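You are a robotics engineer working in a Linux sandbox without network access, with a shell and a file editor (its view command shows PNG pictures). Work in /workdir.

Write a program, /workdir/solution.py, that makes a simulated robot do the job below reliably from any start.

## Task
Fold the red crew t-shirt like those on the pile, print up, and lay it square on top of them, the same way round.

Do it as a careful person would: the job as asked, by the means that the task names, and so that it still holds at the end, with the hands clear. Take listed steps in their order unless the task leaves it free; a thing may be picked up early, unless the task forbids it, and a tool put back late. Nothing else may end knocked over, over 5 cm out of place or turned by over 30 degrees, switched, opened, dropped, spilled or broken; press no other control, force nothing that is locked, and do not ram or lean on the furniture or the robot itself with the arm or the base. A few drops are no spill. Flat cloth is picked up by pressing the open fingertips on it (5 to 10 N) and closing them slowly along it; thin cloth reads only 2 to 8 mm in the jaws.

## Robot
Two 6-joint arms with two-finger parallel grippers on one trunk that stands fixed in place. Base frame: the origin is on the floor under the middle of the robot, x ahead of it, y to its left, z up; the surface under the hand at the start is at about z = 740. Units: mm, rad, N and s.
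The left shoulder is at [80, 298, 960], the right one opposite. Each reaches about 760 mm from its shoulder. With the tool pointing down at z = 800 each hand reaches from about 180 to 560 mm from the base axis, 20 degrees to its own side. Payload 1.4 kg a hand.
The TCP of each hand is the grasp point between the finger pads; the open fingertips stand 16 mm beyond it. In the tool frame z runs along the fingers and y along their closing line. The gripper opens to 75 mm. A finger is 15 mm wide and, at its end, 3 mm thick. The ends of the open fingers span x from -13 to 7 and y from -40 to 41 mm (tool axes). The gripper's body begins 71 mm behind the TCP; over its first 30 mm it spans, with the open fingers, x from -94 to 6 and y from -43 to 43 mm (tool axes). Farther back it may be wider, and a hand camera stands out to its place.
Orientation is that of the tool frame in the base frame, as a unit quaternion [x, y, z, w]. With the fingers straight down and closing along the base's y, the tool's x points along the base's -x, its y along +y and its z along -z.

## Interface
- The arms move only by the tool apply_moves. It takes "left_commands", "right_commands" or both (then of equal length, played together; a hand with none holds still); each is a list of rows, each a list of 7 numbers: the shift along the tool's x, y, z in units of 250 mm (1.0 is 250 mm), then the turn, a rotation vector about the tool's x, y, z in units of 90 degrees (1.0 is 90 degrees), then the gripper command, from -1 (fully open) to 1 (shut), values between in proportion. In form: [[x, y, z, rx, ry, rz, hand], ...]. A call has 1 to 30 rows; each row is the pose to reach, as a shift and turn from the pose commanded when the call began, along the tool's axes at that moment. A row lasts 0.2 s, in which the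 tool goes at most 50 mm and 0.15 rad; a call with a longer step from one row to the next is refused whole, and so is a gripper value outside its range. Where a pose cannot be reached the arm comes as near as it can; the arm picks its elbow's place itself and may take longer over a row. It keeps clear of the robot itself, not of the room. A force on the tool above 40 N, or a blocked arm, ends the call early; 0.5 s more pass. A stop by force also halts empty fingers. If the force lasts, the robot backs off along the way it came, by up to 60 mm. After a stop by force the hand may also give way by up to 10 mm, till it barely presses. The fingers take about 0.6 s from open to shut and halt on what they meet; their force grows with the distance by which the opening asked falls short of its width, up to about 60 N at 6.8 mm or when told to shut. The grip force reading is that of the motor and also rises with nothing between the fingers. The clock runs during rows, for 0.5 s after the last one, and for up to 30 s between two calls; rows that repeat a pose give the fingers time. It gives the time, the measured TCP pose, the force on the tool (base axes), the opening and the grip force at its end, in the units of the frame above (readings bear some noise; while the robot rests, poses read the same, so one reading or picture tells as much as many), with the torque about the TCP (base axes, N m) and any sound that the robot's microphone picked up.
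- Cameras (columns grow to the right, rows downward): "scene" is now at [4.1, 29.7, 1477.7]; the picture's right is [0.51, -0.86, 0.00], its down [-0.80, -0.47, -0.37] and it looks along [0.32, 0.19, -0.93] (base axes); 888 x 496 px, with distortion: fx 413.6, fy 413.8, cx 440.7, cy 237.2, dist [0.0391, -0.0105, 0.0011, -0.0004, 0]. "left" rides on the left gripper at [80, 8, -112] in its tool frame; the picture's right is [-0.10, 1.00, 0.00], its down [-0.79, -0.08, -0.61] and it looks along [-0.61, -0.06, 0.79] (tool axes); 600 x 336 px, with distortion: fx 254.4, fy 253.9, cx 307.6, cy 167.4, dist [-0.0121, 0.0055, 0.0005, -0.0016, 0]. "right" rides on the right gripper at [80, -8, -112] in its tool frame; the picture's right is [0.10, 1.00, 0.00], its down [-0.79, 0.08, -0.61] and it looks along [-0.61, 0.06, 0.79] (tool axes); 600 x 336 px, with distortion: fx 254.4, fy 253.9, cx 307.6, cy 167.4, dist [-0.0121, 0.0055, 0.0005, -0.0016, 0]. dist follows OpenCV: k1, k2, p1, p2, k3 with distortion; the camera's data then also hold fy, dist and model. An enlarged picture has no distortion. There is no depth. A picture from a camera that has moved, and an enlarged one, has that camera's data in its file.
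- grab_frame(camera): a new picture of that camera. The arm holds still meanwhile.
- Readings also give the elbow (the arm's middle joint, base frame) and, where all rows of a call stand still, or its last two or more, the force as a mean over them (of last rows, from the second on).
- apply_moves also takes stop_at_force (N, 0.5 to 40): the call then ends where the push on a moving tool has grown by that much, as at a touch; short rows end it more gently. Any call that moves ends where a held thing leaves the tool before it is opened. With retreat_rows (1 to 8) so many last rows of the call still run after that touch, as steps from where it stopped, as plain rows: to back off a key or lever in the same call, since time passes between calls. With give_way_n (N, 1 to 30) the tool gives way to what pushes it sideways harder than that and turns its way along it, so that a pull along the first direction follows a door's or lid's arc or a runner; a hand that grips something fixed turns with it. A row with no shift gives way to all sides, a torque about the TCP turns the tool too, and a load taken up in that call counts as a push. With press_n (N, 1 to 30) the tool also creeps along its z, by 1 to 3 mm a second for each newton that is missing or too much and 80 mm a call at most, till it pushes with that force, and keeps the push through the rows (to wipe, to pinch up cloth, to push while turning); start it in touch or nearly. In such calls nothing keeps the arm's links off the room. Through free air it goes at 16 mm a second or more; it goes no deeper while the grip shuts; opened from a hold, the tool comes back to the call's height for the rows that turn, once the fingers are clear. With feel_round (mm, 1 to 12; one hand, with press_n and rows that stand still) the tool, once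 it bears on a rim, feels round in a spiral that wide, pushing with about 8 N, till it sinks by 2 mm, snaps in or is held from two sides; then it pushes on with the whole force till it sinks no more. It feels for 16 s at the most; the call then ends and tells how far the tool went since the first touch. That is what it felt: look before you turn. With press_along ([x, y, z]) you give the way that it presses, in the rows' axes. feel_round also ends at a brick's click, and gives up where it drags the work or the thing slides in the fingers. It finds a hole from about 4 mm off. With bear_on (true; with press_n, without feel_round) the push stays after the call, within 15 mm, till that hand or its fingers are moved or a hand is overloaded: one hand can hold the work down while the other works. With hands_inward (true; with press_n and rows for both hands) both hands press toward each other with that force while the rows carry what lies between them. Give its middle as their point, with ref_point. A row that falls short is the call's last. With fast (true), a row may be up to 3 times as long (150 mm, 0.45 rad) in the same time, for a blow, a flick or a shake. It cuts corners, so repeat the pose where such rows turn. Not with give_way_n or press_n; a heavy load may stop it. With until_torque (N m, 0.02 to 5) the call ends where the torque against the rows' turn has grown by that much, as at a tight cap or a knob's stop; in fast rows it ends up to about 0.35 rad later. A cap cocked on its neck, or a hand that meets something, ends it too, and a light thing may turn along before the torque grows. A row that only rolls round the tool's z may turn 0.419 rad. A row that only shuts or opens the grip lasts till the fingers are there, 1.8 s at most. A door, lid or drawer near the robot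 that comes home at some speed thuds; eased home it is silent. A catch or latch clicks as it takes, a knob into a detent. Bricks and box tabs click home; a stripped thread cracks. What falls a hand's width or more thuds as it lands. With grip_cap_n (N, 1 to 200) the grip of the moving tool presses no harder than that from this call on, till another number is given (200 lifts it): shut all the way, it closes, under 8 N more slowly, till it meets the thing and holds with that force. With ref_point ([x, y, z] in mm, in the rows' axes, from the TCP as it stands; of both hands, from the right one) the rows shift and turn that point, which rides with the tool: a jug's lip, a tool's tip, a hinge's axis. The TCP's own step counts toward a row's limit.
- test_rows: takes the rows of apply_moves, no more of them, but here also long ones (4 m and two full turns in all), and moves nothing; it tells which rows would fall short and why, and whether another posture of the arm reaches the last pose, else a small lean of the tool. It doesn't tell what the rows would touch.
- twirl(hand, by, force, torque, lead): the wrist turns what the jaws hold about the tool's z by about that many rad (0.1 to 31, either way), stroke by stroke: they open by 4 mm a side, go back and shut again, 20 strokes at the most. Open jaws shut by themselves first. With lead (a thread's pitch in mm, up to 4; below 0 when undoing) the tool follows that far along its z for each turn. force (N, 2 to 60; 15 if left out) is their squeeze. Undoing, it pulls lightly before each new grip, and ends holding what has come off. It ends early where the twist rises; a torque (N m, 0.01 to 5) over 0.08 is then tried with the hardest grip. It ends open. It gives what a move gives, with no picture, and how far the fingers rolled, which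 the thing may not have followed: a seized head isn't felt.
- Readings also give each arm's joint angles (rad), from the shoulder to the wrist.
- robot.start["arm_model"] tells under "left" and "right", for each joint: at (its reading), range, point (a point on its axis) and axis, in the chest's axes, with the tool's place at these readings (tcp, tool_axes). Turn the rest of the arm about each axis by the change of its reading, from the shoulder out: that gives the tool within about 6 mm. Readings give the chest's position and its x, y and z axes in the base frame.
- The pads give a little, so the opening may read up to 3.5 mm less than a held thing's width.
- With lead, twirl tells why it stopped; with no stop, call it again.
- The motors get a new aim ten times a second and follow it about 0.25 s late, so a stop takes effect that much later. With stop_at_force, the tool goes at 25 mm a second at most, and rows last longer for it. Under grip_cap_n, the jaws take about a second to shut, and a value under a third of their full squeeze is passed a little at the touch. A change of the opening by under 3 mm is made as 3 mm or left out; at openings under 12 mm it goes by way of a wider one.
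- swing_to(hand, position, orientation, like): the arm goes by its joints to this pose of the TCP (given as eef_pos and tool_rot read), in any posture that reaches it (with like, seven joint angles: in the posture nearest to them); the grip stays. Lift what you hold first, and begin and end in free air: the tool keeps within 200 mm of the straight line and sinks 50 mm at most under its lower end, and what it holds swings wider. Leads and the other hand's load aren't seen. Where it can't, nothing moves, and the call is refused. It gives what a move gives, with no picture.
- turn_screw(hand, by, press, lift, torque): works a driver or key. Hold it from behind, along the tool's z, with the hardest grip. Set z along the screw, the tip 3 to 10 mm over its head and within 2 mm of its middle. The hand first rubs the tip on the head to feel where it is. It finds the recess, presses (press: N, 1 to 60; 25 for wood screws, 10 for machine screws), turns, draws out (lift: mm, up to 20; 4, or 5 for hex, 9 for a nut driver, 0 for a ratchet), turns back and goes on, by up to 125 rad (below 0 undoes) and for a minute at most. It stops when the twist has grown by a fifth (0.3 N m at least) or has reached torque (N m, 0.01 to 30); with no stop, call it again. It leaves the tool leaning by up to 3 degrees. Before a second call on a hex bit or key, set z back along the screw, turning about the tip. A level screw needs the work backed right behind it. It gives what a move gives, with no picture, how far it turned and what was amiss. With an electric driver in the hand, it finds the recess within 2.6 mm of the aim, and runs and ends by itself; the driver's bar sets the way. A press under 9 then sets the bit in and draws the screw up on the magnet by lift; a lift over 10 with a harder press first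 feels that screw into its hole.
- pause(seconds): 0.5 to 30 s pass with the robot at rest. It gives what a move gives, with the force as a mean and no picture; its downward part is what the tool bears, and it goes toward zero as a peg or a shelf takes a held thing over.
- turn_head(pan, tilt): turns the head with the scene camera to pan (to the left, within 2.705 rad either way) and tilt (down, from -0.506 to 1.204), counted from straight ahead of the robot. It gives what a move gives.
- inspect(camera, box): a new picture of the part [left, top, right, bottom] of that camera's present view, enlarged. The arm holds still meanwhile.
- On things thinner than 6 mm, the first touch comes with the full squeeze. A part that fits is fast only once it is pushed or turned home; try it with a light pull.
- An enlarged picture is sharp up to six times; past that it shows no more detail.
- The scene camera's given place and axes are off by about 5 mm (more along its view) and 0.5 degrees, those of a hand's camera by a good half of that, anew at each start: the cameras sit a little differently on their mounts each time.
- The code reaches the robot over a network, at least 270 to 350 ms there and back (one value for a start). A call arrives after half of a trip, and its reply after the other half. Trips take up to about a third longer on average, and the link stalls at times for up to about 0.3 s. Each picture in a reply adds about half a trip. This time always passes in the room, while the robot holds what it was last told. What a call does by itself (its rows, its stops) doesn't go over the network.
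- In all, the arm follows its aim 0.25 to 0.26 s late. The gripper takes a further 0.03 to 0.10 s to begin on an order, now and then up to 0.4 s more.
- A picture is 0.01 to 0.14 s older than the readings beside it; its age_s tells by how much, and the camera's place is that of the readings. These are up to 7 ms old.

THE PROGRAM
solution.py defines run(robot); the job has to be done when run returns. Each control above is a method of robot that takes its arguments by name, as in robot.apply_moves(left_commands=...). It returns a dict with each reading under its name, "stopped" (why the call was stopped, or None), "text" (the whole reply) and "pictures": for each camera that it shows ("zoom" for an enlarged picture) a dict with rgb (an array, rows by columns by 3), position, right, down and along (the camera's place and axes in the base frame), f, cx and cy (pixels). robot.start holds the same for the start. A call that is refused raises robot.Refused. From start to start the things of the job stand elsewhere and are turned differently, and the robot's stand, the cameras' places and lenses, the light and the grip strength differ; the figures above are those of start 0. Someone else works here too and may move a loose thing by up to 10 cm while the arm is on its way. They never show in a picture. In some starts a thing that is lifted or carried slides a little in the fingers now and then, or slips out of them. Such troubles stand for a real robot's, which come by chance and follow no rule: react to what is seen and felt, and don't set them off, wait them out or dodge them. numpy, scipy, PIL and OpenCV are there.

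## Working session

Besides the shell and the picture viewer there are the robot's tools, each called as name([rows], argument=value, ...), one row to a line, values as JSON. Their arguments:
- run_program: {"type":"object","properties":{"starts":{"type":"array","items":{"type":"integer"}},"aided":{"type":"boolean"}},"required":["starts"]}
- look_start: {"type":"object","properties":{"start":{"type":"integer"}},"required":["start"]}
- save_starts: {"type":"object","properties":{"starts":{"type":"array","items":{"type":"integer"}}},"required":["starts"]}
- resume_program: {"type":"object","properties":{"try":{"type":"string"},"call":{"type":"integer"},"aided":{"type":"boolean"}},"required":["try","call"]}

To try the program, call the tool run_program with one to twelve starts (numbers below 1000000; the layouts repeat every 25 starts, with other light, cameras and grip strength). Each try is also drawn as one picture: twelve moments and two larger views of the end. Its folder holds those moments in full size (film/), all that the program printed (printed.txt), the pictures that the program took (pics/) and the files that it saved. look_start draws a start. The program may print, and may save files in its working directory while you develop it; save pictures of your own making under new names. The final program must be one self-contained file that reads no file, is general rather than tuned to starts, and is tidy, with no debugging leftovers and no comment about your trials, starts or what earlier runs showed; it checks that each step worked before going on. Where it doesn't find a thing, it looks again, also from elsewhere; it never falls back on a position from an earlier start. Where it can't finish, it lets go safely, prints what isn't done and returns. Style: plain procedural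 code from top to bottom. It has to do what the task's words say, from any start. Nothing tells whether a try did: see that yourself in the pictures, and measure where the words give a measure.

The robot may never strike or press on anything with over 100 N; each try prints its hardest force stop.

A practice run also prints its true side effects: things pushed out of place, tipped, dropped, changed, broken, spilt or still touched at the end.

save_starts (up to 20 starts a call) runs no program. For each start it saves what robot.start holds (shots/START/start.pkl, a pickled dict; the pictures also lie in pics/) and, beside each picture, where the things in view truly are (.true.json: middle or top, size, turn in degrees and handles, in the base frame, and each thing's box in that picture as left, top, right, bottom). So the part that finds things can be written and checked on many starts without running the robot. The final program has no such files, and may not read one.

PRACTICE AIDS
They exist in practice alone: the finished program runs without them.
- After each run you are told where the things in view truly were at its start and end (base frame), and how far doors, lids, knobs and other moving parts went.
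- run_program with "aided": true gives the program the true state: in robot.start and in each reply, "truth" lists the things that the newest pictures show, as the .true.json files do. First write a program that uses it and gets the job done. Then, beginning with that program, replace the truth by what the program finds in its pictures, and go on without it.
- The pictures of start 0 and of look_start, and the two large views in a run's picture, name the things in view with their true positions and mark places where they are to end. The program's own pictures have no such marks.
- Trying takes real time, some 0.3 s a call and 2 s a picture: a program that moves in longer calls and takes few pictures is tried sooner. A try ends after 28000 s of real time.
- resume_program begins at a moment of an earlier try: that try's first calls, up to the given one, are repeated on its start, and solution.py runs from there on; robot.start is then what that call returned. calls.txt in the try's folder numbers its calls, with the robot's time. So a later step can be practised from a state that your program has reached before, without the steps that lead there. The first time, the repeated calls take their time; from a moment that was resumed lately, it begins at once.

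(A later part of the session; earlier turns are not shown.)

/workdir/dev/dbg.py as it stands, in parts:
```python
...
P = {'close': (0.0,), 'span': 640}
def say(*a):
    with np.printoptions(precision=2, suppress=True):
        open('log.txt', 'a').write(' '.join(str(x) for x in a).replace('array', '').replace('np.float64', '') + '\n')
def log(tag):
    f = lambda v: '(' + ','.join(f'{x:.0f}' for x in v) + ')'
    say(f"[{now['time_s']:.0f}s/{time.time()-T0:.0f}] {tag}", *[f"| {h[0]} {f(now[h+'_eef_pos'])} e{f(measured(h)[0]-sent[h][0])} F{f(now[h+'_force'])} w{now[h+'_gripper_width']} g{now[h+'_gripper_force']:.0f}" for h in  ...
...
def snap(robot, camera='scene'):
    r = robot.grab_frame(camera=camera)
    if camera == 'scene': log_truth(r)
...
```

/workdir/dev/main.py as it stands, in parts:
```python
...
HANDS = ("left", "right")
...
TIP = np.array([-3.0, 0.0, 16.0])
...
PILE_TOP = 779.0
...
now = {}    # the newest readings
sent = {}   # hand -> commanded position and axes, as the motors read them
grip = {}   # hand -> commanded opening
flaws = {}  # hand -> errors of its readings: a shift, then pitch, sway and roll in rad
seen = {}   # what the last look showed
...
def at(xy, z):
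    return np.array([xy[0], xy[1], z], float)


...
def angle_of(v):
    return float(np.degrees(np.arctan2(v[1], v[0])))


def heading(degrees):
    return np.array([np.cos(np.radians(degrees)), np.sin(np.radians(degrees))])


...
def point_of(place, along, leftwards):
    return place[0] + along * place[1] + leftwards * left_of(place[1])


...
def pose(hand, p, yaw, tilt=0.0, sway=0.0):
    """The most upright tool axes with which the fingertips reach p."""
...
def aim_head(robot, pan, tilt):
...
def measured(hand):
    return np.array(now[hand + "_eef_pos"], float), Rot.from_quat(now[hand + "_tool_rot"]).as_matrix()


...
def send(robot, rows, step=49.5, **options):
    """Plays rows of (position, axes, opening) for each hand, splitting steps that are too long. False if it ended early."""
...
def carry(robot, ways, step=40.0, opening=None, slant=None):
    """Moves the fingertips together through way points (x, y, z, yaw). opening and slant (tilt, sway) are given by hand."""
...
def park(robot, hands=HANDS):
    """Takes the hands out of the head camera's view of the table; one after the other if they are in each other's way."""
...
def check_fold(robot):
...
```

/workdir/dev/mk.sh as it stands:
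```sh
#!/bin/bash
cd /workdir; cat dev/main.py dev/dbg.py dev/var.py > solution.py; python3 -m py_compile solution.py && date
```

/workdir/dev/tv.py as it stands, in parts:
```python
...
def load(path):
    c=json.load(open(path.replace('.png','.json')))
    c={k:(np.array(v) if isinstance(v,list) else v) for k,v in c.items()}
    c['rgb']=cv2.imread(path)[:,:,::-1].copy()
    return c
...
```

```bash
cd /workdir && sed -n 700,890p dev/main.py; cat dev/dbg.py dev/var.py; cat dev/brief.sh
```

```text
    for i, (x, y, yaw) in enumerate(points):
        arrived = carry(robot, {"right": [(x, y, z, yaw)]}, step=18, slant=slant)
        say('skim', round(tip_height("right") - level, 1), round(z - level, 1), round(now['right_force'][2]))
        climbed = i > 1 and tip_height("right") > level + 13
        if climbed or not arrived:
            say('NOTE climbed', climbed)
            back = tip_of("right")[:2] - 25 * unit(np.subtract(points[1], points[0])[:2])
            carry(robot, {"right": [(*back, level + 22, yaw)]}, slant=slant)
            return
        z = np.clip(z + 0.45 * (height - tip_height("right")), level - 3.5, height + 2.5)


def slide_pile(robot, goal):
    """Pushes the pile with the shut right hand, slanted so that only its tip touches, low on the pile's side."""
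    picture, pile = photo(robot), seen["pile"]
    before = print_on(picture, pile)
    seen["cloth"] = colours(from_above(picture, TABLE + 4))[0]
    track, way, _ = push_track(pile, goal)
    turn = wrap(angle_of(goal[1]) - angle_of(pile[1]))
    if 35 < way < 135:
        yaws, slant = (0, 0), (0, 14)
    elif -60 < way <= 35:
        yaws, slant = (way + 90, way + 90), (0, -14)
    else:
        yaws, slant = (wrap(way + 180), wrap(way + 180) + 0.8 * turn), (-15, 0)
    points = [(max(x, 222), y, yaw) for (x, y), yaw in zip(track, np.linspace(*yaws, len(track)))]
    slant, (x, y, yaw) = {"right": slant}, points[0]
    carry(robot, {"right": [(330, -480, 990, -20), (x, y, TABLE + 190, yaw)]}, step=49, opening={"right": 0}, slant=slant)
    if not disturbed(robot):
        skim(robot, points, slant)
        carry(robot, {"right": [(*tip_of("right")[:2], TABLE + 170, yaws[1])]}, slant=slant)
        seen["pile"] = goal
    park(robot)
    after = print_on(photo(robot), seen["pile"])
    if before and after:
        turn = angle_of(after[1]) - angle_of(before[1])
        seen["pile"] = after[0] + turned(pile[0] - before[0], turn), turned(pile[1], turn)
    say('NOTE slid', (seen["pile"][0] - goal[0]).round(), round(angle_of(seen["pile"][1]) - angle_of(goal[1])))


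def awkwardness(pile):
    """By how many mm the pile lies too far off for the left hand, too near to the robot or too near to the halved shirt."""
    corner = point_of(pile, -165, -120)
    return max(np.linalg.norm(from_shoulder("left", corner)) - 630, 285 - corner[0], (pile_corners(pile)[:, 1].max() + 55) / 2, 0.0)


def fetch_pile(robot, home):
    """Slides the pile to where both hands reach it and from where one push takes it home again."""
    options = []
    for goal in [(np.array([x, y], float), heading(a)) for x in range(460, 591, 10) for y in range(-360, -239, 10) for a in range(-50, -25, 4)]:
        if awkwardness(goal) < 25:
            strain = max(push_track(seen["pile"], goal)[2], push_track(goal, home)[2])
            cost = 200 * max(strain, 0.8) + 600 * max(strain, 1.0) + 2 * awkwardness(goal)
            options.append((cost + 0.2 * abs(goal[0][0] - 505) + 0.5 * abs(angle_of(goal[1]) + 38), goal))
    slide_pile(robot, min(options, key=lambda option: option[0])[1])


def is_home(home, distance, degrees):
    return np.linalg.norm(seen["pile"][0] - home[0]) < distance and abs(wrap(angle_of(seen["pile"][1]) - angle_of(home[1]))) < degrees


def return_pile(robot, home):
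    """Slides the pile home. The first push goes only half of the way, so that the second can make up for its error."""
    for push in range(5):
        middle, up = seen["pile"]
        turn = wrap(angle_of(home[1]) - angle_of(up))
        if push == 0 and not is_home(home, 90, 180):
            slide_pile(robot, (middle + 0.45 * turned(home[0] - middle, -0.175 * turn), turned(up, 0.65 * turn)))
        elif not is_home(home, 30, 16):
            # A mere nudge is aimed short, lest the pile go past its place and against the robot.
            goal = (middle + home[0]) / 2 if push > 1 and is_home(home, 50, 180) else home[0]
            miss = min(range(-15, 16), key=lambda m: 50 * max(push_track(seen["pile"], (goal, turned(home[1], m)))[2], 1.0) + abs(m))
            slide_pile(robot, (goal, turned(home[1], miss)))
    if not is_home(home, 45, 27):
        raise Failed("the pile is not back in its place")


# ---------------------------------------------------------------- folding the sides

def fold_onto_pile(robot):
    """Drapes the halved shirt on the pile, its left side first. False if the shirt is still on the table."""
    mark, pile = seen["mark"], seen["pile"]
    say('TARGET', *pile[0].round(1), angle_of(pile[1]))
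    waist = shirt_extent(0, -SIDE_FOLD, 180)
    hem = 442 - 2 * waist
    # The right hand must catch the hem half as well, which shows in the thickness of its pinch.
    thickness = 4.2 if seen["lifts"] < 5 else 3.6
    spots = {"left": Spot(point_of(mark, 24 - waist, -SIDE_FOLD - 5), 5 * mark[1], -45, 50, tilt=8, thickness=2.4),
             "right": Spot(point_of(mark, np.clip(hem, 85, 120), -SIDE_FOLD), -12 * mark[1], angle_of(mark[1]) + 24, 62, thickness=thickness)}
    seen["pleated"] = True
    if not pinch(robot, spots, 9.0, attempts=2):
        return False

    # (to the collar, leftwards, height) on the pile: the left side is dragged flat, then the chest is rolled back over it.
    paths = {"left": [(1, -136, 510), (4, -101, 385), (4, 190, 299), (4, 165, 244), (0, -56, 60), (-2, -119, 18)],
             "right": [(1, -140, 510), (4, -105, 385), (4, 176, 290), (4, 151, 235), (0, -63, 60), (-2, -124, 18)]}
    ways = {}
    for h in HANDS:
        along = relative(mark, tip_of(h)[:2])[0] - 10 * SIDE[h]
        yaw = min(angle_of(pile[1]) - 28, -56) if h == "left" else angle_of(pile[1]) + 24
        ways[h] = [(*point_of(mark, along + 35, 15 - SIDE_FOLD), TABLE + 110, yaw_of(h)),
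                   (*(mark[0] + along * heading(-20) + [20, -30]), TABLE + 330, -20 - 20 * SIDE[h]),
                   (*(mark[0] + along * heading(-30) + [20, -140]), PILE_TOP + 520, -30 - 20 * SIDE[h])]
        ways[h] += [(*point_of(pile, along + ahead, leftwards), PILE_TOP + z, yaw) for ahead, leftwards, z in paths[h]]
    slant = {"left": (10, 0), "right": (25, 0)}
    if not carry(robot, {h: way[:4] for h, way in ways.items()}, step=32, slant=slant) or not all(map(holds, HANDS)):
        put_back(robot)
        return False
    log('hanging')
    snap(robot)
    if not (carry(robot, {h: way[4:7] for h, way in ways.items()}, step=25, slant=slant)
            and carry(robot, {h: way[7:] for h, way in ways.items()}, step=22, slant=slant)) and tip_of("left")[2] > PILE_TOP + 70:
        put_back(robot)
        return False
    snap(robot)
    let_go(robot, order=(["right"], ["left"]))
    return True


def put_back(robot):
    """Lays whatever the hands still hold down on the free part of the table."""
    say('NOTE put back')
    if any(map(holds, HANDS)) and (tip_of("left")[1] < 0 or tip_of("left")[2] > TABLE + 200):
        if tip_of("left")[1] < 0:
            carry(robot, {h: [(*point_of(([450, -40], heading(-30)), -140 * SIDE[h], 0), PILE_TOP + 520, -30 - 20 * SIDE[h])] for h in HANDS})
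        carry(robot, {h: [(*point_of(([440, y], heading(-15)), -140 * SIDE[h], 0), z, -10 - 20 * SIDE[h])
                          for y, z in ((240, tip_of(h)[2]), (60, TABLE + 25))] for h in HANDS})
    let_go(robot, order=(["right"], ["left"]))


def pat(robot):
    """Pats the rolled left edge and the waist fold flat with the open right hand."""
    pile, rows = seen["pile"], []
    for along, leftwards, turn in ((-160, -60, 0), (-160, 20, 0), (-160, 92, 0), (-142, 116, 90), (-45, 118, 90), (70, 118, 90)):
        xy = point_of(pile, along, leftwards)
        R = pose("right", at(xy, PILE_TOP + 70), angle_of(pile[1]) + turn)
        rows += [(at(xy, PILE_TOP + z) - R @ TIP, R, 55.0) for z in (75, 30, 12, 10, 30, 75)]
    if carry(robot, {"right": [(330, -480, 990, -20), (*rows[0][0][:2], 890, angle_of(pile[1]))]}, step=49, opening={"right": 55.0}):
        send(robot, {"right": rows})
    park(robot)
    log('patted')


def check_fold(robot):
    picture, pile = photo(robot), seen["pile"]
    mark = print_on(picture, pile)
    if mark is None:
        raise Failed("no print shows on top of the pile")
    along, across = relative(pile, GRID[morph(colours(from_above(picture, PILE_TOP + 5))[0], cv2.MORPH_OPEN, 6)])
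    say('NOTE check', np.round(relative(pile, mark[0])), round(angle_of(mark[1]) - angle_of(pile[1])), np.round([along.max(), along.min(), across.max(), across.min()]))
    if abs(relative(pile, mark[0])[1]) > 30 or mark[1] @ pile[1] < np.cos(np.radians(12)):
        raise Failed("the shirt lies folded on the pile, but not square")
    if np.abs(along).max() > PILE_HALF_LENGTH + 40 or np.abs(across).max() > PILE_HALF_WIDTH + 25:
        raise Failed("the shirt lies folded on the pile, but stands out beyond it")


# ---------------------------------------------------------------- the job

def run(robot):
    now.update(robot.start)
    seen.clear()
    seen.update(lifts=0, pleated=False)
    for hand in HANDS:
        sent[hand], grip[hand], flaws[hand] = measured(hand), 75.0, np.zeros(6)
    variant(robot)
    home = None
    try:
        for _ in range(8):
            spread_and_halve(robot)
            if awkwardness(seen["pile"]) > 45:
                home = home or seen["pile"]
                fetch_pile(robot, home)
            elif fold_onto_pile(robot):
                pat(robot)
                check_fold(robot)
                break
        else:
            raise Failed("the shirt is not on the pile")
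    except (Failed, robot.Refused) as trouble:
        print("Not done:", trouble)
        if any(map(holds, HANDS)):
            put_back(robot)
    try:
        park(robot)
        if home:
            return_pile(robot, home)
    except (Failed, robot.Refused) as trouble:
        print("Not done:", trouble)

import time
T0 = time.time()
P = {'close': (0.0,), 'span': 640}
def say(*a):
    with np.printoptions(precision=2, suppress=True):
        open('log.txt', 'a').write(' '.join(str(x) for x in a).replace('array', '').replace('np.float64', '') + '\n')
def log(tag):
    f = lambda v: '(' + ','.join(f'{x:.0f}' for x in v) + ')'
    say(f"[{now['time_s']:.0f}s/{time.time()-T0:.0f}] {tag}", *[f"| {h[0]} {f(now[h+'_eef_pos'])} e{f(measured(h)[0]-sent[h][0])} F{f(now[h+'_force'])} w{now[h+'_gripper_width']} g{now[h+'_gripper_force']:.0f}" for h in HANDS])
def log_extra(reply):
    extra = [k for k in reply if not k.startswith(('left_', 'right_', 'chest', 'head', 'time_s', 'text', 'stopped', 'pictures', 'truth', 'stops so')) and 'joints allow' not in k]
    if extra or reply['stopped']: say('   EXTRA', reply['stopped'], {k: reply[k] for k in extra})
def log_truth(reply):
    for t in reply.get('truth') or []:
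        if t['name'].startswith('red') or 'gyr' in P: say('   truth', str({k: v for k, v in t.items() if k not in ('name', 'box', 'size', 'tilt', 'foot_top_z', 'lies_open')}).replace('.0', '').replace("'", ''))
def snap(robot, camera='scene'):
    r = robot.grab_frame(camera=camera)
    if camera == 'scene': log_truth(r)
STARTS = {(413.6, 440.7): 0, (397.1, 440.7): 1, (422.4, 440.7): 2, (358.2, 440.7): 3, (330.2, 440.7): 4, (321.9, 440.7): 5, (404.6, 440.7): 6, (333.4, 440.7): 7, (387.4, 440.7): 8, (306.4, 440.7): 9, (415.1, 440.7): 10, (426.4, 440.7): 11, (345.8, 440.7): 12, (352.0, 440.7): 13, (361.8, 440.7): 14, (399.8, 440.7): 15, (346.4, 440.7): 16, (399.2, 440.7): 17, (395.2, 440.7): 18, (342.6, 440.7): 19, (334.2, 440.7): 25, (369.5, 440.7): 50, (335.3, 440.7): 75, (386.5, 440.7): 100, (367.2, 440.7): 125, (381.9, 440.7): 150, (315.9, 440.7): 175}
def which(robot):
    p = robot.start['pictures']['scene']
    return STARTS.get((round(p['f'], 1), round(p['cx'], 1)), -1)

import pickle
CAL = []
def variant(robot):
    P.clear(); P.update(gyr=1)
def log_cal(robot, tag, hands):
    for h in hands:
        CAL.append(dict(tag=tag, hand=h, lifts=seen['lifts'], time=now['time_s'], q=now[h + '_joint angles'], pos=now[h + '_eef_pos'], rot=now[h + '_tool_rot'],
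                        w=now[h + '_gripper_width'], head=seen['picture'], mark=seen['mark'], pile=seen['pile']))
    pickle.dump(CAL, open('cal.pkl', 'wb'))
#!/bin/bash
# brief.sh RUN [starts]
r=$1; shift
for d in $(ls -d /workdir/runs/${r}_start* | sort -V); do s=${d##*start}; [ $# -gt 0 ] && [[ ! " $* " =~ " $s " ]] && continue
echo -n "$s: "; grep -E "closed|squeezed|AGAIN|EXTRA|released|Fail|Error|NOTE" $d/log.txt | sed -E 's/\[([0-9]+)s[^]]*\] (closed|squeezed) \| l [^F]*F\([^,]*,[^,]*,([^)]*)\) w([0-9.]+) g([0-9-]+) \| r [^F]*F\([^,]*,[^,]*,([^)]*)\) w([0-9.]+) g([0-9-]+)/\2@\1 \4(\3N,g\5) \7(\6N,g\8)/; s/closed//; s/.*released.*/|/' | cut -c1-150 | tr '\n' ' '; echo; done
```

```bash
cd /workdir && ls runs | tail -5; ls runs/026* | head -30; cat dev/fin.py; cat dev/tru2.py; cat dev/tru.py
```

```text
026_start51
026_start52
026_start53
026_start65
026_start67
runs/026_start100:
cal.pkl
calls.txt
film
film.png
log.txt
pics
printed.txt
solution.py

runs/026_start18:
cal.pkl
calls.txt
film
film.png
log.txt
pics
printed.txt
solution.py

runs/026_start26:
cal.pkl
calls.txt
film
film.png
log.txt
pics
printed.txt
solution.py

"""final bundle in the pile's own frame, from the first picture taken after it was laid"""
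import sys,glob,re,os,cv2,numpy as np,types
sys.path.insert(0,'/workdir/dev')
from tv import load
S=types.ModuleType('S'); exec(open('/workdir/dev/main.py').read(),S.__dict__); S.say=lambda *a:None
run=sys.argv[1]
ss=sys.argv[2].split(',') if len(sys.argv)>2 else sorted((d.split('start')[1] for d in glob.glob(f'/workdir/runs/{run}_start*')),key=lambda s:int(s.split('_')[0]))
res=float(os.environ.get('R',1.3)); C=int(os.environ.get('C',4)); ims=[]
for s in ss:
    d=f'/workdir/runs/{run}_start{s}'; err=S.camera_error(load(sorted(glob.glob(d+'/pics/*_scene.png'))[1]))
    fs=sorted(glob.glob(d+'/pics/*_zoom.png')); cs=[S.corrected(load(f),err) for f in fs]
    left=[S.area(S.colours(S.from_above(c,744))[0]&(S.GRID[...,1]>90)) for c in cs]
    k=max(i for i,a in enumerate(left) if a>8000)+1
    if k>=len(cs): print(s,'not laid'); continue
    t=re.findall(r'TARGET (.*)',open(d+'/log.txt').read()) if os.path.exists(d+'/log.txt') else []
    if t: t=[float(v) for v in t[-1].split()]; c0,up=np.array(t[:2]),S.heading(t[2])
    else: c0,up=next(p for p in (S.find_pile(cs[k-j]) for j in (2,3,1,4,5,6,7,8,9)) if p)
    c=cs[k]
    if os.environ.get('END'):
        big=lambda c:S.prints(*S.colours(S.from_above(c,794))[1:])[0]
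        b,a=big(cs[k]),big(cs[-1]); tn=S.angle_of(a[1])-S.angle_of(b[1]); c0,up=a[0]+S.turned(c0-b[0],tn),S.turned(up,tn); c=cs[-1]
    A,L=np.meshgrid(np.arange(240,-240,-res),np.arange(220,-220,-res),indexing='ij')
    P=np.dstack([c0+A[...,None]*up+L[...,None]*S.left_of(up),A*0+790]); uv=S.project(c,P).astype(np.float32)
    im=cv2.remap(c['rgb'],uv[...,0],uv[...,1],cv2.INTER_CUBIC)[:,:,::-1]; r=im[...,2].astype(float); mk=r>1.5*im[...,1]+6
    im=np.clip(im*(190/np.percentile(r[mk],80)),0,255).astype(np.uint8).copy(); o=im.copy()
    px=lambda a,l:(int((220-l)/res),int((240-a)/res))
    for g,col in ((0,(255,255,0)),(25,(0,160,0)),(-25,(0,255,0))): cv2.rectangle(o,px(186+g,143+g),px(-186-g,-143-g),col,1)
    im=cv2.addWeighted(im,.55,o,.45,0); cv2.putText(im,s,(4,18),0,.6,(255,0,0),2); ims.append(im)
while len(ims)%C: ims.append(ims[0]*0)
cv2.imwrite('/tmp/a.png',np.vstack([np.hstack(ims[i:i+C]) for i in range(0,len(ims),C)]))
"""true bundle in the true pile frame, at every look after it was laid"""
import sys,re,glob,numpy as np
run=sys.argv[1]
num=lambda key,l:np.array(eval(re.search(key+r': (\[.*?\])(, [a-z]|\})',l).group(1)),float)
for d in sorted(glob.glob(f'/workdir/runs/{run}_start*'),key=lambda d:int(d.split('start')[1])):
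    L=open(d+'/log.txt').read().split('\n'); k=[i for i,l in enumerate(L) if 'NOTE check' in l]
    if not k: continue
    last=None
    for l in L[k[0]:]:
        if 'own_corners' in l: sh=l
        if re.search(r'769\], yaw',l) and l!=last:
            last=l
            c=num('centre',l)[:2]; a=np.radians(float(re.search(r'yaw: (-?\d+)',l).group(1))+90); up=np.array([np.cos(a),np.sin(a)]); M=np.array([up,[-up[1],up[0]]])
            f=lambda P:' '.join('(%4.0f,%4.0f)'%tuple(M@(p[:2]-c)) for p in np.atleast_2d(P))
            cs=num(' corners',sh); r=(cs[:,:2]-c)@M.T; cs=cs[np.argsort(np.arctan2(r[:,1],r[:,0]))]
            print('%3s'%d.split('start')[1],'c',f(num('centre',sh)),'NR FR FL NL',f(cs),'neck',f(num('neck',sh)),'hem',f(num('own_corners',sh)[:2]),re.search(r'top_z: (\d+)',sh).group(1))
    print()
"""true bundle in the true pile frame"""
import sys,re,glob,numpy as np
run=sys.argv[1]
for d in sorted(glob.glob(f'/workdir/runs/{run}_start*'),key=lambda d:int(d.split('start')[1])):
    L=open(d+'/log.txt').read().split('\n'); k=[i for i,l in enumerate(L) if 'NOTE check' in l]
    if not k: continue
    for k in k:
        sh=[l for l in L[:k] if 'own_corners' in l]
        if not sh: continue
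        sh=sh[-1]; pl=[l for l in L[:k+4] if re.search(r'769\], yaw',l)][-1]
        num=lambda key,l:np.array(eval(re.search(key+r': (\[.*?\])(, [a-z]|\})',l).group(1)),float)
        c=num('centre',pl)[:2]; a=np.radians(float(re.search(r'yaw: (-?\d+)',pl).group(1))+90); up=np.array([np.cos(a),np.sin(a)]); M=np.array([up,[-up[1],up[0]]])
        f=lambda P:' '.join('(%4.0f,%4.0f)'%tuple(M@(p[:2]-c)) for p in np.atleast_2d(P))
        cs=num(' corners',sh); r=(cs[:,:2]-c)@M.T; cs=cs[np.argsort(np.arctan2(r[:,1],r[:,0]))]
        print('%3s'%d.split('start')[1],'NR FR FL NL',f(cs),'neck',f(num('neck',sh)),'hem',f(num('own_corners',sh)[:2]),'slv',f(num('own_corners',sh)[2:]),re.search(r'top_z: (\d+)',sh).group(1),L[k][11:])
```

```bash
cd /workdir && python3 dev/tru.py 026; python3 dev/tru2.py 026 | awk 'NF==0{print prev} {prev=$0}'; tail -8 runs/026_start26/log.txt | cut -c1-700; cat runs/026_start26/printed.txt
```

```text
 18 NR FR FL NL (-172,-125) ( 136,-122) ( 147, 154) (-174, 126) neck ( 160,  12) hem ( 142,  76) (  82, -11) slv (  -4,  68) (  41, -46) 813 [4. 9.] 2 [ 189. -198.  161. -148.]
 26 NR FR FL NL (-153,-130) ( 141,-136) ( 143, 152) (-169, 127) neck ( 165,  10) hem ( 156,  48) ( 113, -62) slv (   5,  39) (  42, -58) 830 [ 0. 10.] 5 [ 188. -198.  156. -149.]
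 39 NR FR FL NL (-160,-142) ( 150,-123) ( 151, 137) (-177, 116) neck ( 159,  -4) hem ( 104,  29) ( 109, -75) slv (  26,  36) (  68, -45) 818 [ 8. -7.] -1 [ 185. -199.  148. -153.]
 41 NR FR FL NL (-173,-119) ( 149,-122) ( 156, 147) (-177, 122) neck ( 168,   1) hem ( 119,  39) ( 104, -53) slv (  13,  57) (  62, -60) 818 [2. 6.] 1 [ 188. -201.  153. -146.]
 43 NR FR FL NL (-166,-136) ( 136,-131) ( 144, 155) (-176, 135) neck ( 164,  15) hem ( 125,  69) (  83, -42) slv (   1,  48) (  47, -52) 828 [-3. 10.] 2 [ 184. -197.  157. -146.]
 44 NR FR FL NL (-157,-135) ( 138,-135) ( 140, 147) (-185, 135) neck ( 160,  -0) hem ( 124,  42) (  82, -77) slv (  26,  13) (  37, -54) 830 [-11.   8.] 2 [ 185. -202.  152. -149.]
 51 NR FR FL NL (-175,-125) ( 179, -68) ( 145, 152) (-185, 133) neck ( 161,  12) hem ( 124,  66) (  86, -28) slv (  10,  54) (  50, -51) 824 [ 1. 10.] 1 [ 179. -195.  154. -145.]
 52 NR FR FL NL (-158,-146) ( 131,-142) ( 144, 145) (-177, 113) neck ( 166,   1) hem ( 136,  65) (  41, -22) slv (  21,  54) (  62, -58) 815 [ 0. -2.] 1 [ 186. -200.  146. -149.]
 53 NR FR FL NL (-167,-144) ( 137,-124) ( 145, 141) (-190, 122) neck ( 161,  10) hem ( 126,  68) (  87, -60) slv (  20,  41) (  41, -60) 821 [-8.  6.] 2 [ 182. -204.  150. -150.]
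 65 NR FR FL NL (-147,-139) ( 148,-116) ( 153, 148) (-164, 127) neck ( 162,   7) hem ( 155,  76) ( 117, -36) slv (  16,  48) (  44, -48) 816 [ 1. -0.] 3 [ 185. -201.  155. -145.]
 67 NR FR FL NL (-170,-133) ( 134,-128) ( 145, 159) (-181, 137) neck ( 163,   6) hem ( 126,  82) (  77, -31) slv (   8,  57) (  55, -35) 818 [2. 6.] 1 [ 185. -196.  163. -148.]
100 NR FR FL NL (-174,-123) ( 182, -81) ( 152, 148) (-173, 134) neck ( 169,  -0) hem ( 116,  40) (  86, -16) slv (   1,  53) (  52, -44) 824 [10.  3.] 2 [ 196. -202.  156. -156.]
 18 c ( -24,   3) NR FR FL NL (-164,-138) ( 140,-123) ( 144, 153) (-178, 118) neck ( 161,  11) hem ( 141,  75) (  82, -12) 813
 26 c ( -13,  -2) NR FR FL NL (-153,-135) ( 141,-137) ( 151, 144) (-171, 122) neck ( 164,   9) hem ( 155,  47) ( 113, -62) 830
 39 c ( -17,  -8) NR FR FL NL (-162,-144) ( 150,-126) ( 151, 134) (-177, 113) neck ( 160,  -7) hem ( 103,  26) ( 108, -78) 818
 41 c ( -19,  -2) NR FR FL NL (-174,-122) ( 139,-134) ( 155, 145) (-179, 119) neck ( 167,  -1) hem ( 118,  37) ( 103, -55) 818
 43 c ( -23,   0) NR FR FL NL (-167,-138) ( 138,-133) ( 145, 154) (-185, 124) neck ( 165,  13) hem ( 126,  69) (  84, -43) 827
 44 c ( -22,  -9) NR FR FL NL (-155,-141) ( 140,-140) ( 138, 147) (-187, 129) neck ( 161,  -0) hem ( 123,  41) (  83, -77) 831
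 51 c ( -25,   3) NR FR FL NL (-176,-127) ( 180, -70) ( 145, 150) (-186, 129) neck ( 161,  11) hem ( 123,  64) (  86, -30) 824
 52 c ( -19,  -6) NR FR FL NL (-157,-151) ( 134,-144) ( 143, 144) (-179, 108) neck ( 166,  -0) hem ( 136,  64) (  40, -24) 816
 53 c ( -28,  -6) NR FR FL NL (-168,-148) ( 137,-124) ( 145, 139) (-190, 121) neck ( 159,  10) hem ( 126,  66) (  86, -60) 821
 65 c ( -15,  -1) NR FR FL NL (-150,-141) ( 146,-121) ( 152, 145) (-165, 123) neck ( 161,   3) hem ( 154,  74) ( 115, -39) 816
 67 c ( -24,   4) NR FR FL NL (-168,-139) ( 138,-128) ( 143, 159) (-183, 130) neck ( 164,   4) hem ( 125,  82) (  78, -33) 818
100 c ( -21,   1) NR FR FL NL (-174,-125) ( 182, -81) ( 150, 149) (-174, 133) neck ( 169,  -0) hem ( 116,  40) (  85, -16) 822
skim 1.2 -1.6 -2
skim 0.7 -0.6 -1
skim 0.9 0.7 -2
skim 0.6 1.9 -2
skim 0.8 3.2 -1
skim 10.0 4.4 -1
   truth {centre: [520, -469, 791], corners: [[388, -610, 804], [683, -594, 785], [675, -314, 780], [356, -354, 806]], top_z: 829, own_corners: [[685, -410, 781], [650, -522, 787], [535, -430, 788], [579, -524, 781]], neck: [696, -448, 784]}
NOTE slid [ 4. -4.] 2
```

```bash
cd /workdir && END=1 python3 dev/fin.py 026 && echo ok
```

```text
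ok
```

View /tmp/a.png

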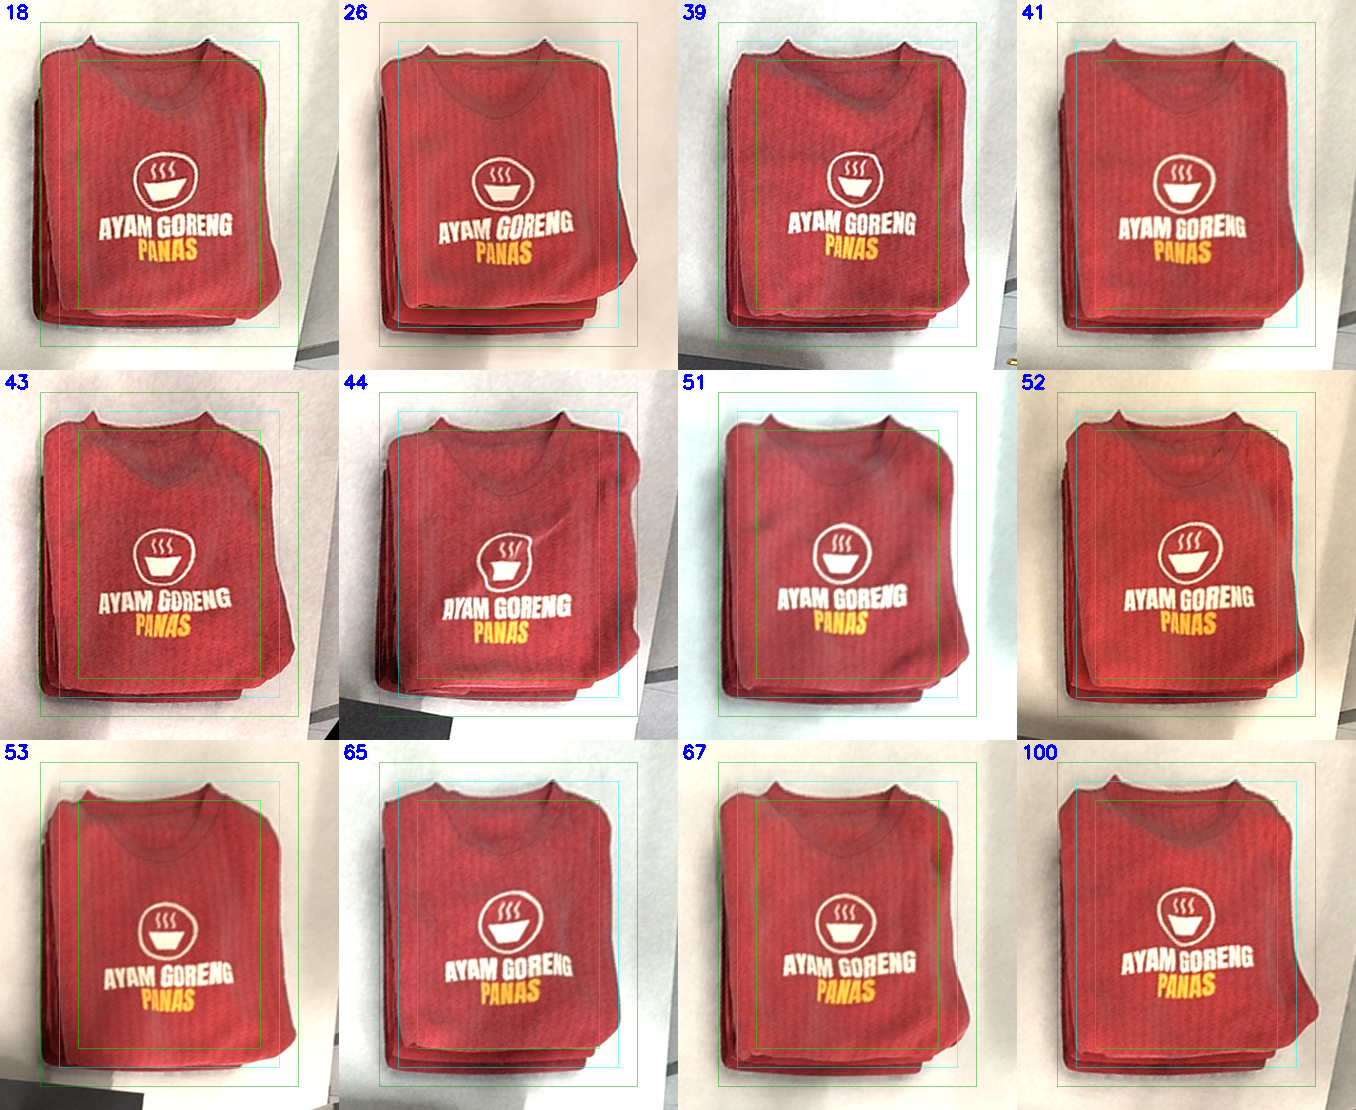

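```bash
cd /workdir && ls runs/026_start26/film; grep -n "" runs/026_start26/calls.txt | sed -n 60,140p | cut -c1-120; grep -nE "patted|released|TARGET" runs/026_start26/log.txt | cut -c1-160; ls dev
```

```text
00_0s.png
01_16s.png
02_28s.png
03_45s.png
04_56s.png
05_74s.png
06_97s.png
07_121s.png
08_134s.png
09_163s.png
10_196s.png
11_225s.png
60:60 114.4 s apply_moves
61:61 121.5 s apply_moves
62:62 123.3 s apply_moves
63:63 123.8 s grab_frame
64:64 129.5 s apply_moves
65:65 133.9 s apply_moves
66:66 134.2 s grab_frame
67:67 135.6 s apply_moves
68:68 137.1 s apply_moves
69:69 140.2 s apply_moves
70:70 141.7 s apply_moves
71:71 148.4 s apply_moves
72:72 151.4 s apply_moves
73:73 158.3 s apply_moves
74:74 163.3 s apply_moves
75:75 167.8 s apply_moves
76:76 168.2 s inspect
77:77 168.8 s inspect
78:78 173.0 s apply_moves
79:79 173.3 s inspect
80:80 175.7 s apply_moves
81:81 178.0 s apply_moves
82:82 179.0 s apply_moves
83:83 180.3 s apply_moves
84:84 181.6 s apply_moves
85:85 183.1 s apply_moves
86:86 184.4 s apply_moves
87:87 185.7 s apply_moves
88:88 186.9 s apply_moves
89:89 188.2 s apply_moves
90:90 189.6 s apply_moves
91:91 191.4 s apply_moves
92:92 196.3 s apply_moves
93:93 196.7 s inspect
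94:94 197.2 s inspect
95:95 201.8 s apply_moves
96:96 202.1 s inspect
97:97 204.4 s apply_moves
98:98 206.4 s apply_moves
99:99 207.5 s apply_moves
100:100 208.6 s apply_moves
101:101 209.8 s apply_moves
102:102 211.2 s apply_moves
103:103 212.5 s apply_moves
104:104 213.8 s apply_moves
105:105 215.1 s apply_moves
106:106 216.3 s apply_moves
107:107 217.7 s apply_moves
108:108 219.5 s apply_moves
109:109 224.8 s apply_moves
110:110 225.1 s inspect
20:[34s/620] released | l (122,556,998) e(0,0,0) F(-0,-3,-3) w30.1 g0 | r (117,-562,998) e(0,0,0) F(0,1,-2) w30.5 g0
44:[69s/1120] released | l (115,566,1000) e(0,0,0) F(0,-4,-2) w30.0 g0 | r (122,-546,1002) e(0,0,0) F(-0,-1,-0) w29.5 g0
69:TARGET 551.7 -297.4 -39.695187014003174
91:[148s/2214] released | l (108,568,1000) e(0,0,0) F(0,-4,-3) w30.0 g0 | r (119,-553,1004) e(-0,-0,0) F(-1,1,-1) w29.7 g0
92:[168s/2445] patted | l (108,569,1000) e(0,1,0) F(0,-0,-1) w30.0 g0 | r (124,-557,996) e(0,0,0) F(-0,4,-3) w54.7 g0
brief.sh
cal.py
dbg.py
e1.py
e2.py
e3.py
e4.py
e5.py
e6.py
e7.py
e8.py
fake.py
fin.py
hem.py
jo.py
lib.py
lib0.py
lib3.py
lib5.py
lib6.py
lib7.py
main.py
main11.py
main12.py
main17.py
main18.py
main20.py
main25.py
mk.sh
mont.py
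nth.py
p1.py
p2.py
p3.py
p4.py
relief.py
sc.py
t4.py
t5.py
t6.py
t8.py
t9.py
t_cal.py
t_kin.py
t_panel.py
t_vis.py
tops.py
tru.py
tru2.py
tv.py
var.py
```

View /workdir/runs/026_start26/film.png

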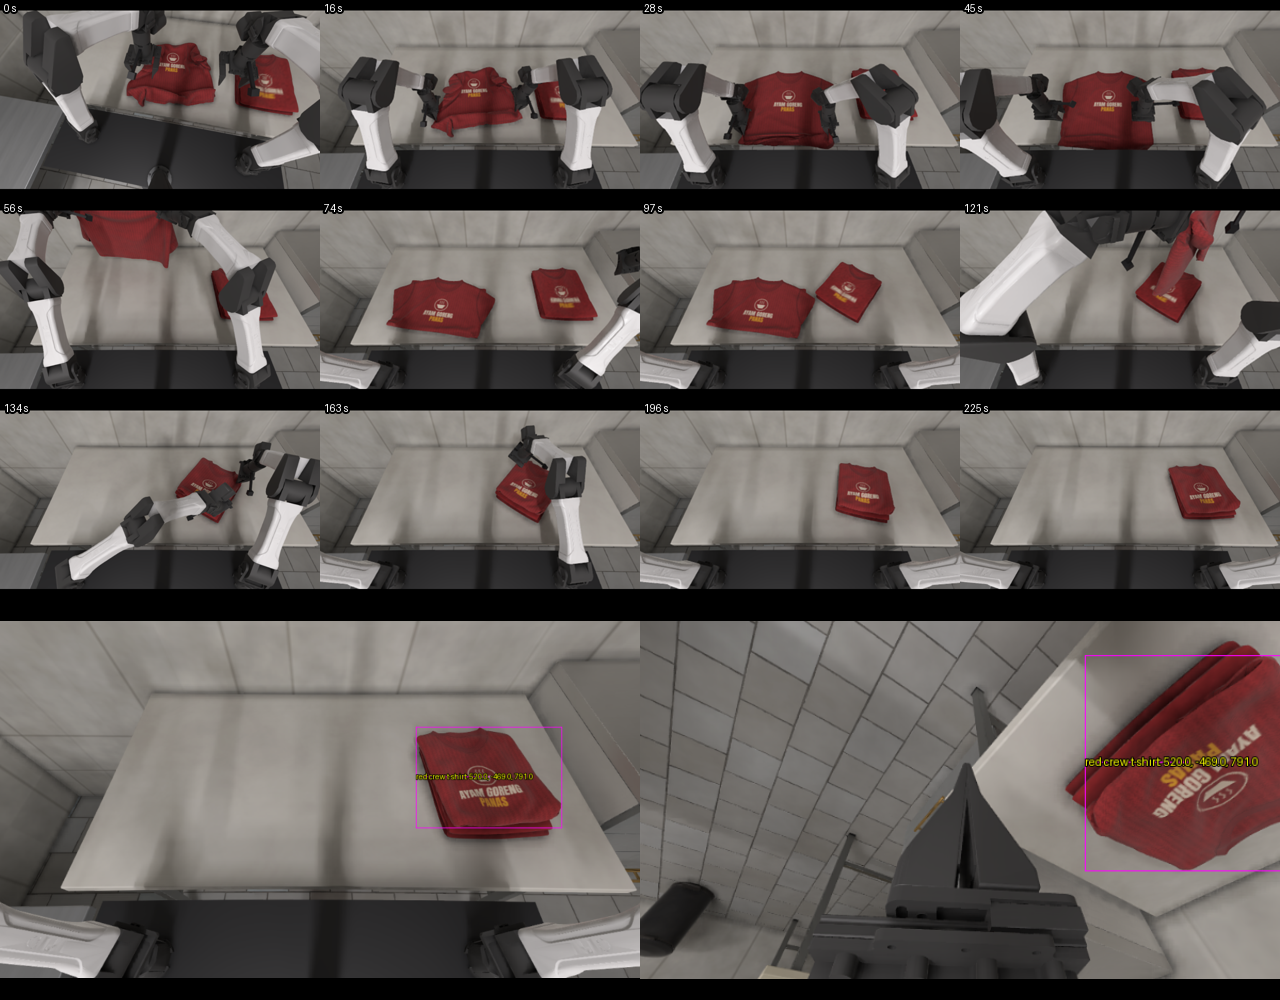

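```bash
cd /workdir && cp dev/main.py dev/main26.py && cp dev/var.py dev/var0.py
for s in 26 43 44 100 51; do echo $s; grep -E "TARGET|NOTE flaw|patted" runs/026_start$s/log.txt | tail -4 | cut -c1-90; t=$(grep patted runs/026_start$s/log.txt | sed -E 's/\[([0-9]+)s.*/\1/'); awk -v t=$t '$2>t-22 && $2<t+2' runs/026_start$s/calls.txt | tr '\n' ';'; echo; python3 -c "
import json,glob
print(json.load(open(sorted(glob.glob('runs/026_start$s/pics/*scene.json'))[0])))" | cut -c1-400; done
```

```text
26
TARGET 551.7 -297.4 -39.695187014003174
NOTE flaw left [ 8. -1. -2.] [ 2.7 -1.  -3.3] 2
NOTE flaw right [ 1.  5. -2.] [-1.5  0.8 -1.7] 3
[168s/2445] patted | l (108,569,1000) e(0,1,0) F(0,-0,-1) w30.0 g0 | r (124,-557,996) e(0,
71 148.4 s apply_moves;72 151.4 s apply_moves;73 158.3 s apply_moves;74 163.3 s apply_moves;75 167.8 s apply_moves;76 168.2 s inspect;77 168.8 s inspect;
{'position': [13.7, 11.1, 1479.6], 'right': [0.1819, -0.9833, 0.0], 'down': [-0.8992, -0.1663, -0.4047], 'along': [0.398, 0.0736, -0.9144], 'f': 407.9, 'cx': 440.7, 'cy': 237.2, 'fy': 408.1, 'dist': [0.0391, -0.0105, 0.0011, -0.0004, 0], 'model': 'radial', 'age_s': 0.026}
43
TARGET 525.5 -300.2 -37.76506223759644
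NOTE flaw left [13.  1. -4.] [4.  1.4 1.5] 4
NOTE flaw right [-2.  3. -4.] [-2.3  1.1  2.9] 3
[171s/2491] patted | l (92,578,1002) e(-0,0,0) F(-0,0,-1) w30.0 g0 | r (130,-547,998) e(0,
71 150.1 s apply_moves;72 151.5 s apply_moves;73 154.6 s apply_moves;74 161.6 s apply_moves;75 166.8 s apply_moves;76 171.2 s apply_moves;77 171.6 s inspect;78 172.2 s inspect;
{'position': [14.1, -2.4, 1479.1], 'right': [-0.0409, -0.9992, 0.0], 'down': [-0.9168, 0.0375, -0.3975], 'along': [0.3972, -0.0162, -0.9176], 'f': 422.7, 'cx': 440.7, 'cy': 237.2, 'fy': 423.0, 'dist': [0.0391, -0.0105, 0.0011, -0.0004, 0], 'model': 'radial', 'age_s': 0.024}
44
TARGET 496.4 -278.4 -40.48103830393363
NOTE flaw left [ 6.  1. -0.] [-0.   0.3  2.9] 2
NOTE flaw right [ 3.  2. -7.] [-0.4  0.9 -0.7] 2
[175s/2557] patted | l (112,559,1000) e(-0,1,0) F(-0,0,1) w29.8 g0 | r (119,-555,1000) e(0
75 156.0 s apply_moves;76 159.1 s apply_moves;77 166.1 s apply_moves;78 171.1 s apply_moves;79 175.4 s apply_moves;80 175.7 s inspect;81 176.3 s inspect;
{'position': [12.3, 4.3, 1477.8], 'right': [0.0738, -0.9973, 0.0], 'down': [-0.9237, -0.0684, -0.3769], 'along': [0.3758, 0.0278, -0.9263], 'f': 340.1, 'cx': 440.7, 'cy': 237.2, 'fy': 340.3, 'dist': [0.0391, -0.0105, 0.0011, -0.0004, 0], 'model': 'radial', 'age_s': 0.03}
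100
TARGET 555.5 -236.6 -27.828495078108727
NOTE flaw left [ 8.  2. -3.] [ 1.   1.1 -0.5] 2
NOTE flaw right [ 3.  1. -4.] [ 2.3 -0.1  4.8] 1
[176s/2669] patted | l (106,562,996) e(0,0,1) F(-1,-2,-1) w30.0 g0 | r (111,-570,1000) e(0
71 155.1 s apply_moves;72 158.2 s apply_moves;73 165.1 s apply_moves;74 170.1 s apply_moves;75 175.8 s apply_moves;76 176.2 s inspect;77 176.9 s inspect;
{'position': [9.5, 23.0, 1479.1], 'right': [0.3827, -0.9239, 0.0], 'down': [-0.8483, -0.3514, -0.3961], 'along': [0.366, 0.1516, -0.9182], 'f': 386.5, 'cx': 440.7, 'cy': 237.2, 'fy': 386.8, 'dist': [0.0391, -0.0105, 0.0011, -0.0004, 0], 'model': 'radial', 'age_s': 0.094}
51
TARGET 543.3 -288.5 -38.255756921261835
NOTE flaw left [ 9.  2. -2.] [ 2.7 -0.8 -3.4] 7
NOTE flaw right [ 5.  5. -7.] [-1.5  1.5 -2.9] 3
[167s/2346] patted | l (107,571,994) e(-0,0,0) F(-1,-1,-2) w29.7 g0 | r (122,-552,1000) e(
71 146.4 s apply_moves;72 147.8 s apply_moves;73 150.8 s apply_moves;74 157.7 s apply_moves;75 162.7 s apply_moves;76 167.2 s apply_moves;77 167.5 s inspect;78 168.0 s inspect;
{'position': [16.4, 9.2, 1481.4], 'right': [0.1451, -0.9894, 0.0], 'down': [-0.892, -0.1308, -0.4328], 'along': [0.4282, 0.0628, -0.9015], 'f': 354.4, 'cx': 440.7, 'cy': 237.2, 'fy': 354.6, 'dist': [0.0391, -0.0105, 0.0011, -0.0004, 0], 'model': 'radial', 'age_s': 0.028}
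```

```bash
cd /workdir && cat > dev/var.py <<'EOF'

import pickle
CAL = []
RES = {407.9: ((551.7, -297.4, -39.7), (1, 5, 0, -1.5, .8, -1.7)), 422.7: ((525.5, -300.2, -37.8), (-2, 3, 0, -2.3, 1.1, 2.9)),
       340.1: ((496.4, -278.4, -40.5), (3, 2, 0, -.4, .9, -.7)), 386.5: ((555.5, -236.6, -27.8), (3, 1, 0, 2.3, -.1, 4.8)),
       354.4: ((543.3, -288.5, -38.3), (5, 5, 0, -1.5, 1.5, -2.9))}
def log_cal(robot, tag, hands): pass
def run(robot):
    now.update(robot.start); seen.clear(); P.clear(); P.update(gyr=1)
    now.update(robot.pause(seconds=0.5))
    for hand in HANDS:
        sent[hand], grip[hand], flaws[hand] = measured(hand), 55.0, np.zeros(6)
    f = round(robot.grab_frame(camera='scene')['pictures']['scene']['f'], 1)
    t, fl = RES[f]
    flaws['right'] = np.r_[fl[:3], np.radians(fl[3:])]
    pile = seen['pile'] = np.array(t[:2]), heading(t[2])
    aim_head(robot, 0.0, 1.0)
    def check():
        try: check_fold(robot)
        except Failed as e: say('Fail', e)
    check()
    for pats in ([(-135, -105, 90)], [(-135, -125, 90)], [(-40, -118, 90), (70, -118, 90)]):
        rows = []
        for along, leftwards, turn in pats:
            xy = point_of(pile, along, leftwards)
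            R = pose("right", at(xy, PILE_TOP + 70), angle_of(pile[1]) + turn)
            rows += [(at(xy, PILE_TOP + z) - R @ TIP, R, 45.0) for z in (75, 30, 14, 12, 30, 75)]
        if carry(robot, {"right": [(330, -480, 990, -20), (*rows[0][0][:2], 890, angle_of(pile[1]) + 70)]}, step=49, opening={"right": 45.0}):
            send(robot, {"right": rows[:-2]})
            log('down'); snap(robot, 'right')
            send(robot, {"right": rows[-2:]})
            snap(robot, 'right')
        park(robot)
        check()
EOF
bash dev/mk.sh
```

```text
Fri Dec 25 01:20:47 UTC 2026
```

resume_program(try="026_start26", call=75, aided=true)

```text
start 26: the program ran to its end; ended at 211 s after 26 calls; force stops 0; side effects: crew pile was pushed out of place; picture: runs/027_start26/film.png
truly, at the start (base frame, mm): red crew t-shirt middle [481.0, 16.0, 757.0], its own corners (two of the hem, then the upper outer ends) [[251.0, 149.0, 742.0], [354.0, -213.0, 742.0], [595.0, -166.0, 766.0], [508.0, 197.0, 753.0]], the middle of its top edge [658.0, 28.0, 742.0], 45% lying open; folded crew t-shirt middle [527.0, -475.0, 769.0], turned -89.0 degrees; folded crew t-shirt middle [532.0, -471.0, 749.0], turned -92.0 degrees
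truly, at the end (base frame, mm): red crew t-shirt middle [542.0, -293.0, 790.0], its own corners (two of the hem, then the upper outer ends) [[703.0, -362.0, 781.0], [601.0, -420.0, 787.0], [580.0, -274.0, 788.0], [548.0, -373.0, 780.0]], the middle of its top edge [686.0, -397.0, 784.0], 28% lying open
```

```bash
cd /workdir; python3 dev/tru.py 027; grep -E "down|Fail" runs/027_start26/log.txt | cut -c1-200; ls runs/027_start26/pics; python3 - <<'EOF'
import cv2,glob,numpy as np
fs=sorted(glob.glob('/workdir/runs/027_start26/pics/*_right.png'))[-6:]
ims=[cv2.imread(f) for f in fs]
cv2.imwrite('/tmp/a.png',np.vstack([np.hstack(ims[i:i+2]) for i in (0,2,4)]))
EOF
```

```text
[178s/1622] down | l (108,569,1000) e(0,0,0) F(-0,-0,-1) w30.0 g0 | r (377,-296,814) e(2,2,7) F(-0,-0,1) w44.9 g0
[190s/1682] down | l (108,570,1000) e(0,0,0) F(-0,-1,-1) w30.0 g0 | r (364,-309,814) e(2,4,6) F(1,0,2) w44.9 g0
[204s/1749] down | l (108,570,1000) e(-0,0,0) F(0,-1,0) w30.0 g0 | r (526,-434,812) e(1,3,6) F(2,0,1) w44.9 g0
102_scene.json
102_scene.png
104_scene.json
104_scene.png
105_zoom.json
105_zoom.png
108_right.json
108_right.png
110_right.json
110_right.png
113_zoom.json
113_zoom.png
116_right.json
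116_right.png
118_right.json
118_right.png
121_zoom.json
121_zoom.png
124_right.json
124_right.png
126_right.json
126_right.png
129_zoom.json
129_zoom.pngTraceback (most recent call last):
  File "/workdir/dev/tru.py", line 10, in <module>
    sh=sh[-1]; pl=[l for l in L[:k+4] if re.search(r'769\], yaw',l)][-1]
                  ~~~~~~~~~~~~~~~~~~~~~~~~~~~~~~~~~~~~~~~~~~~~~~~~~~^^^^
IndexError: list index out of range
```

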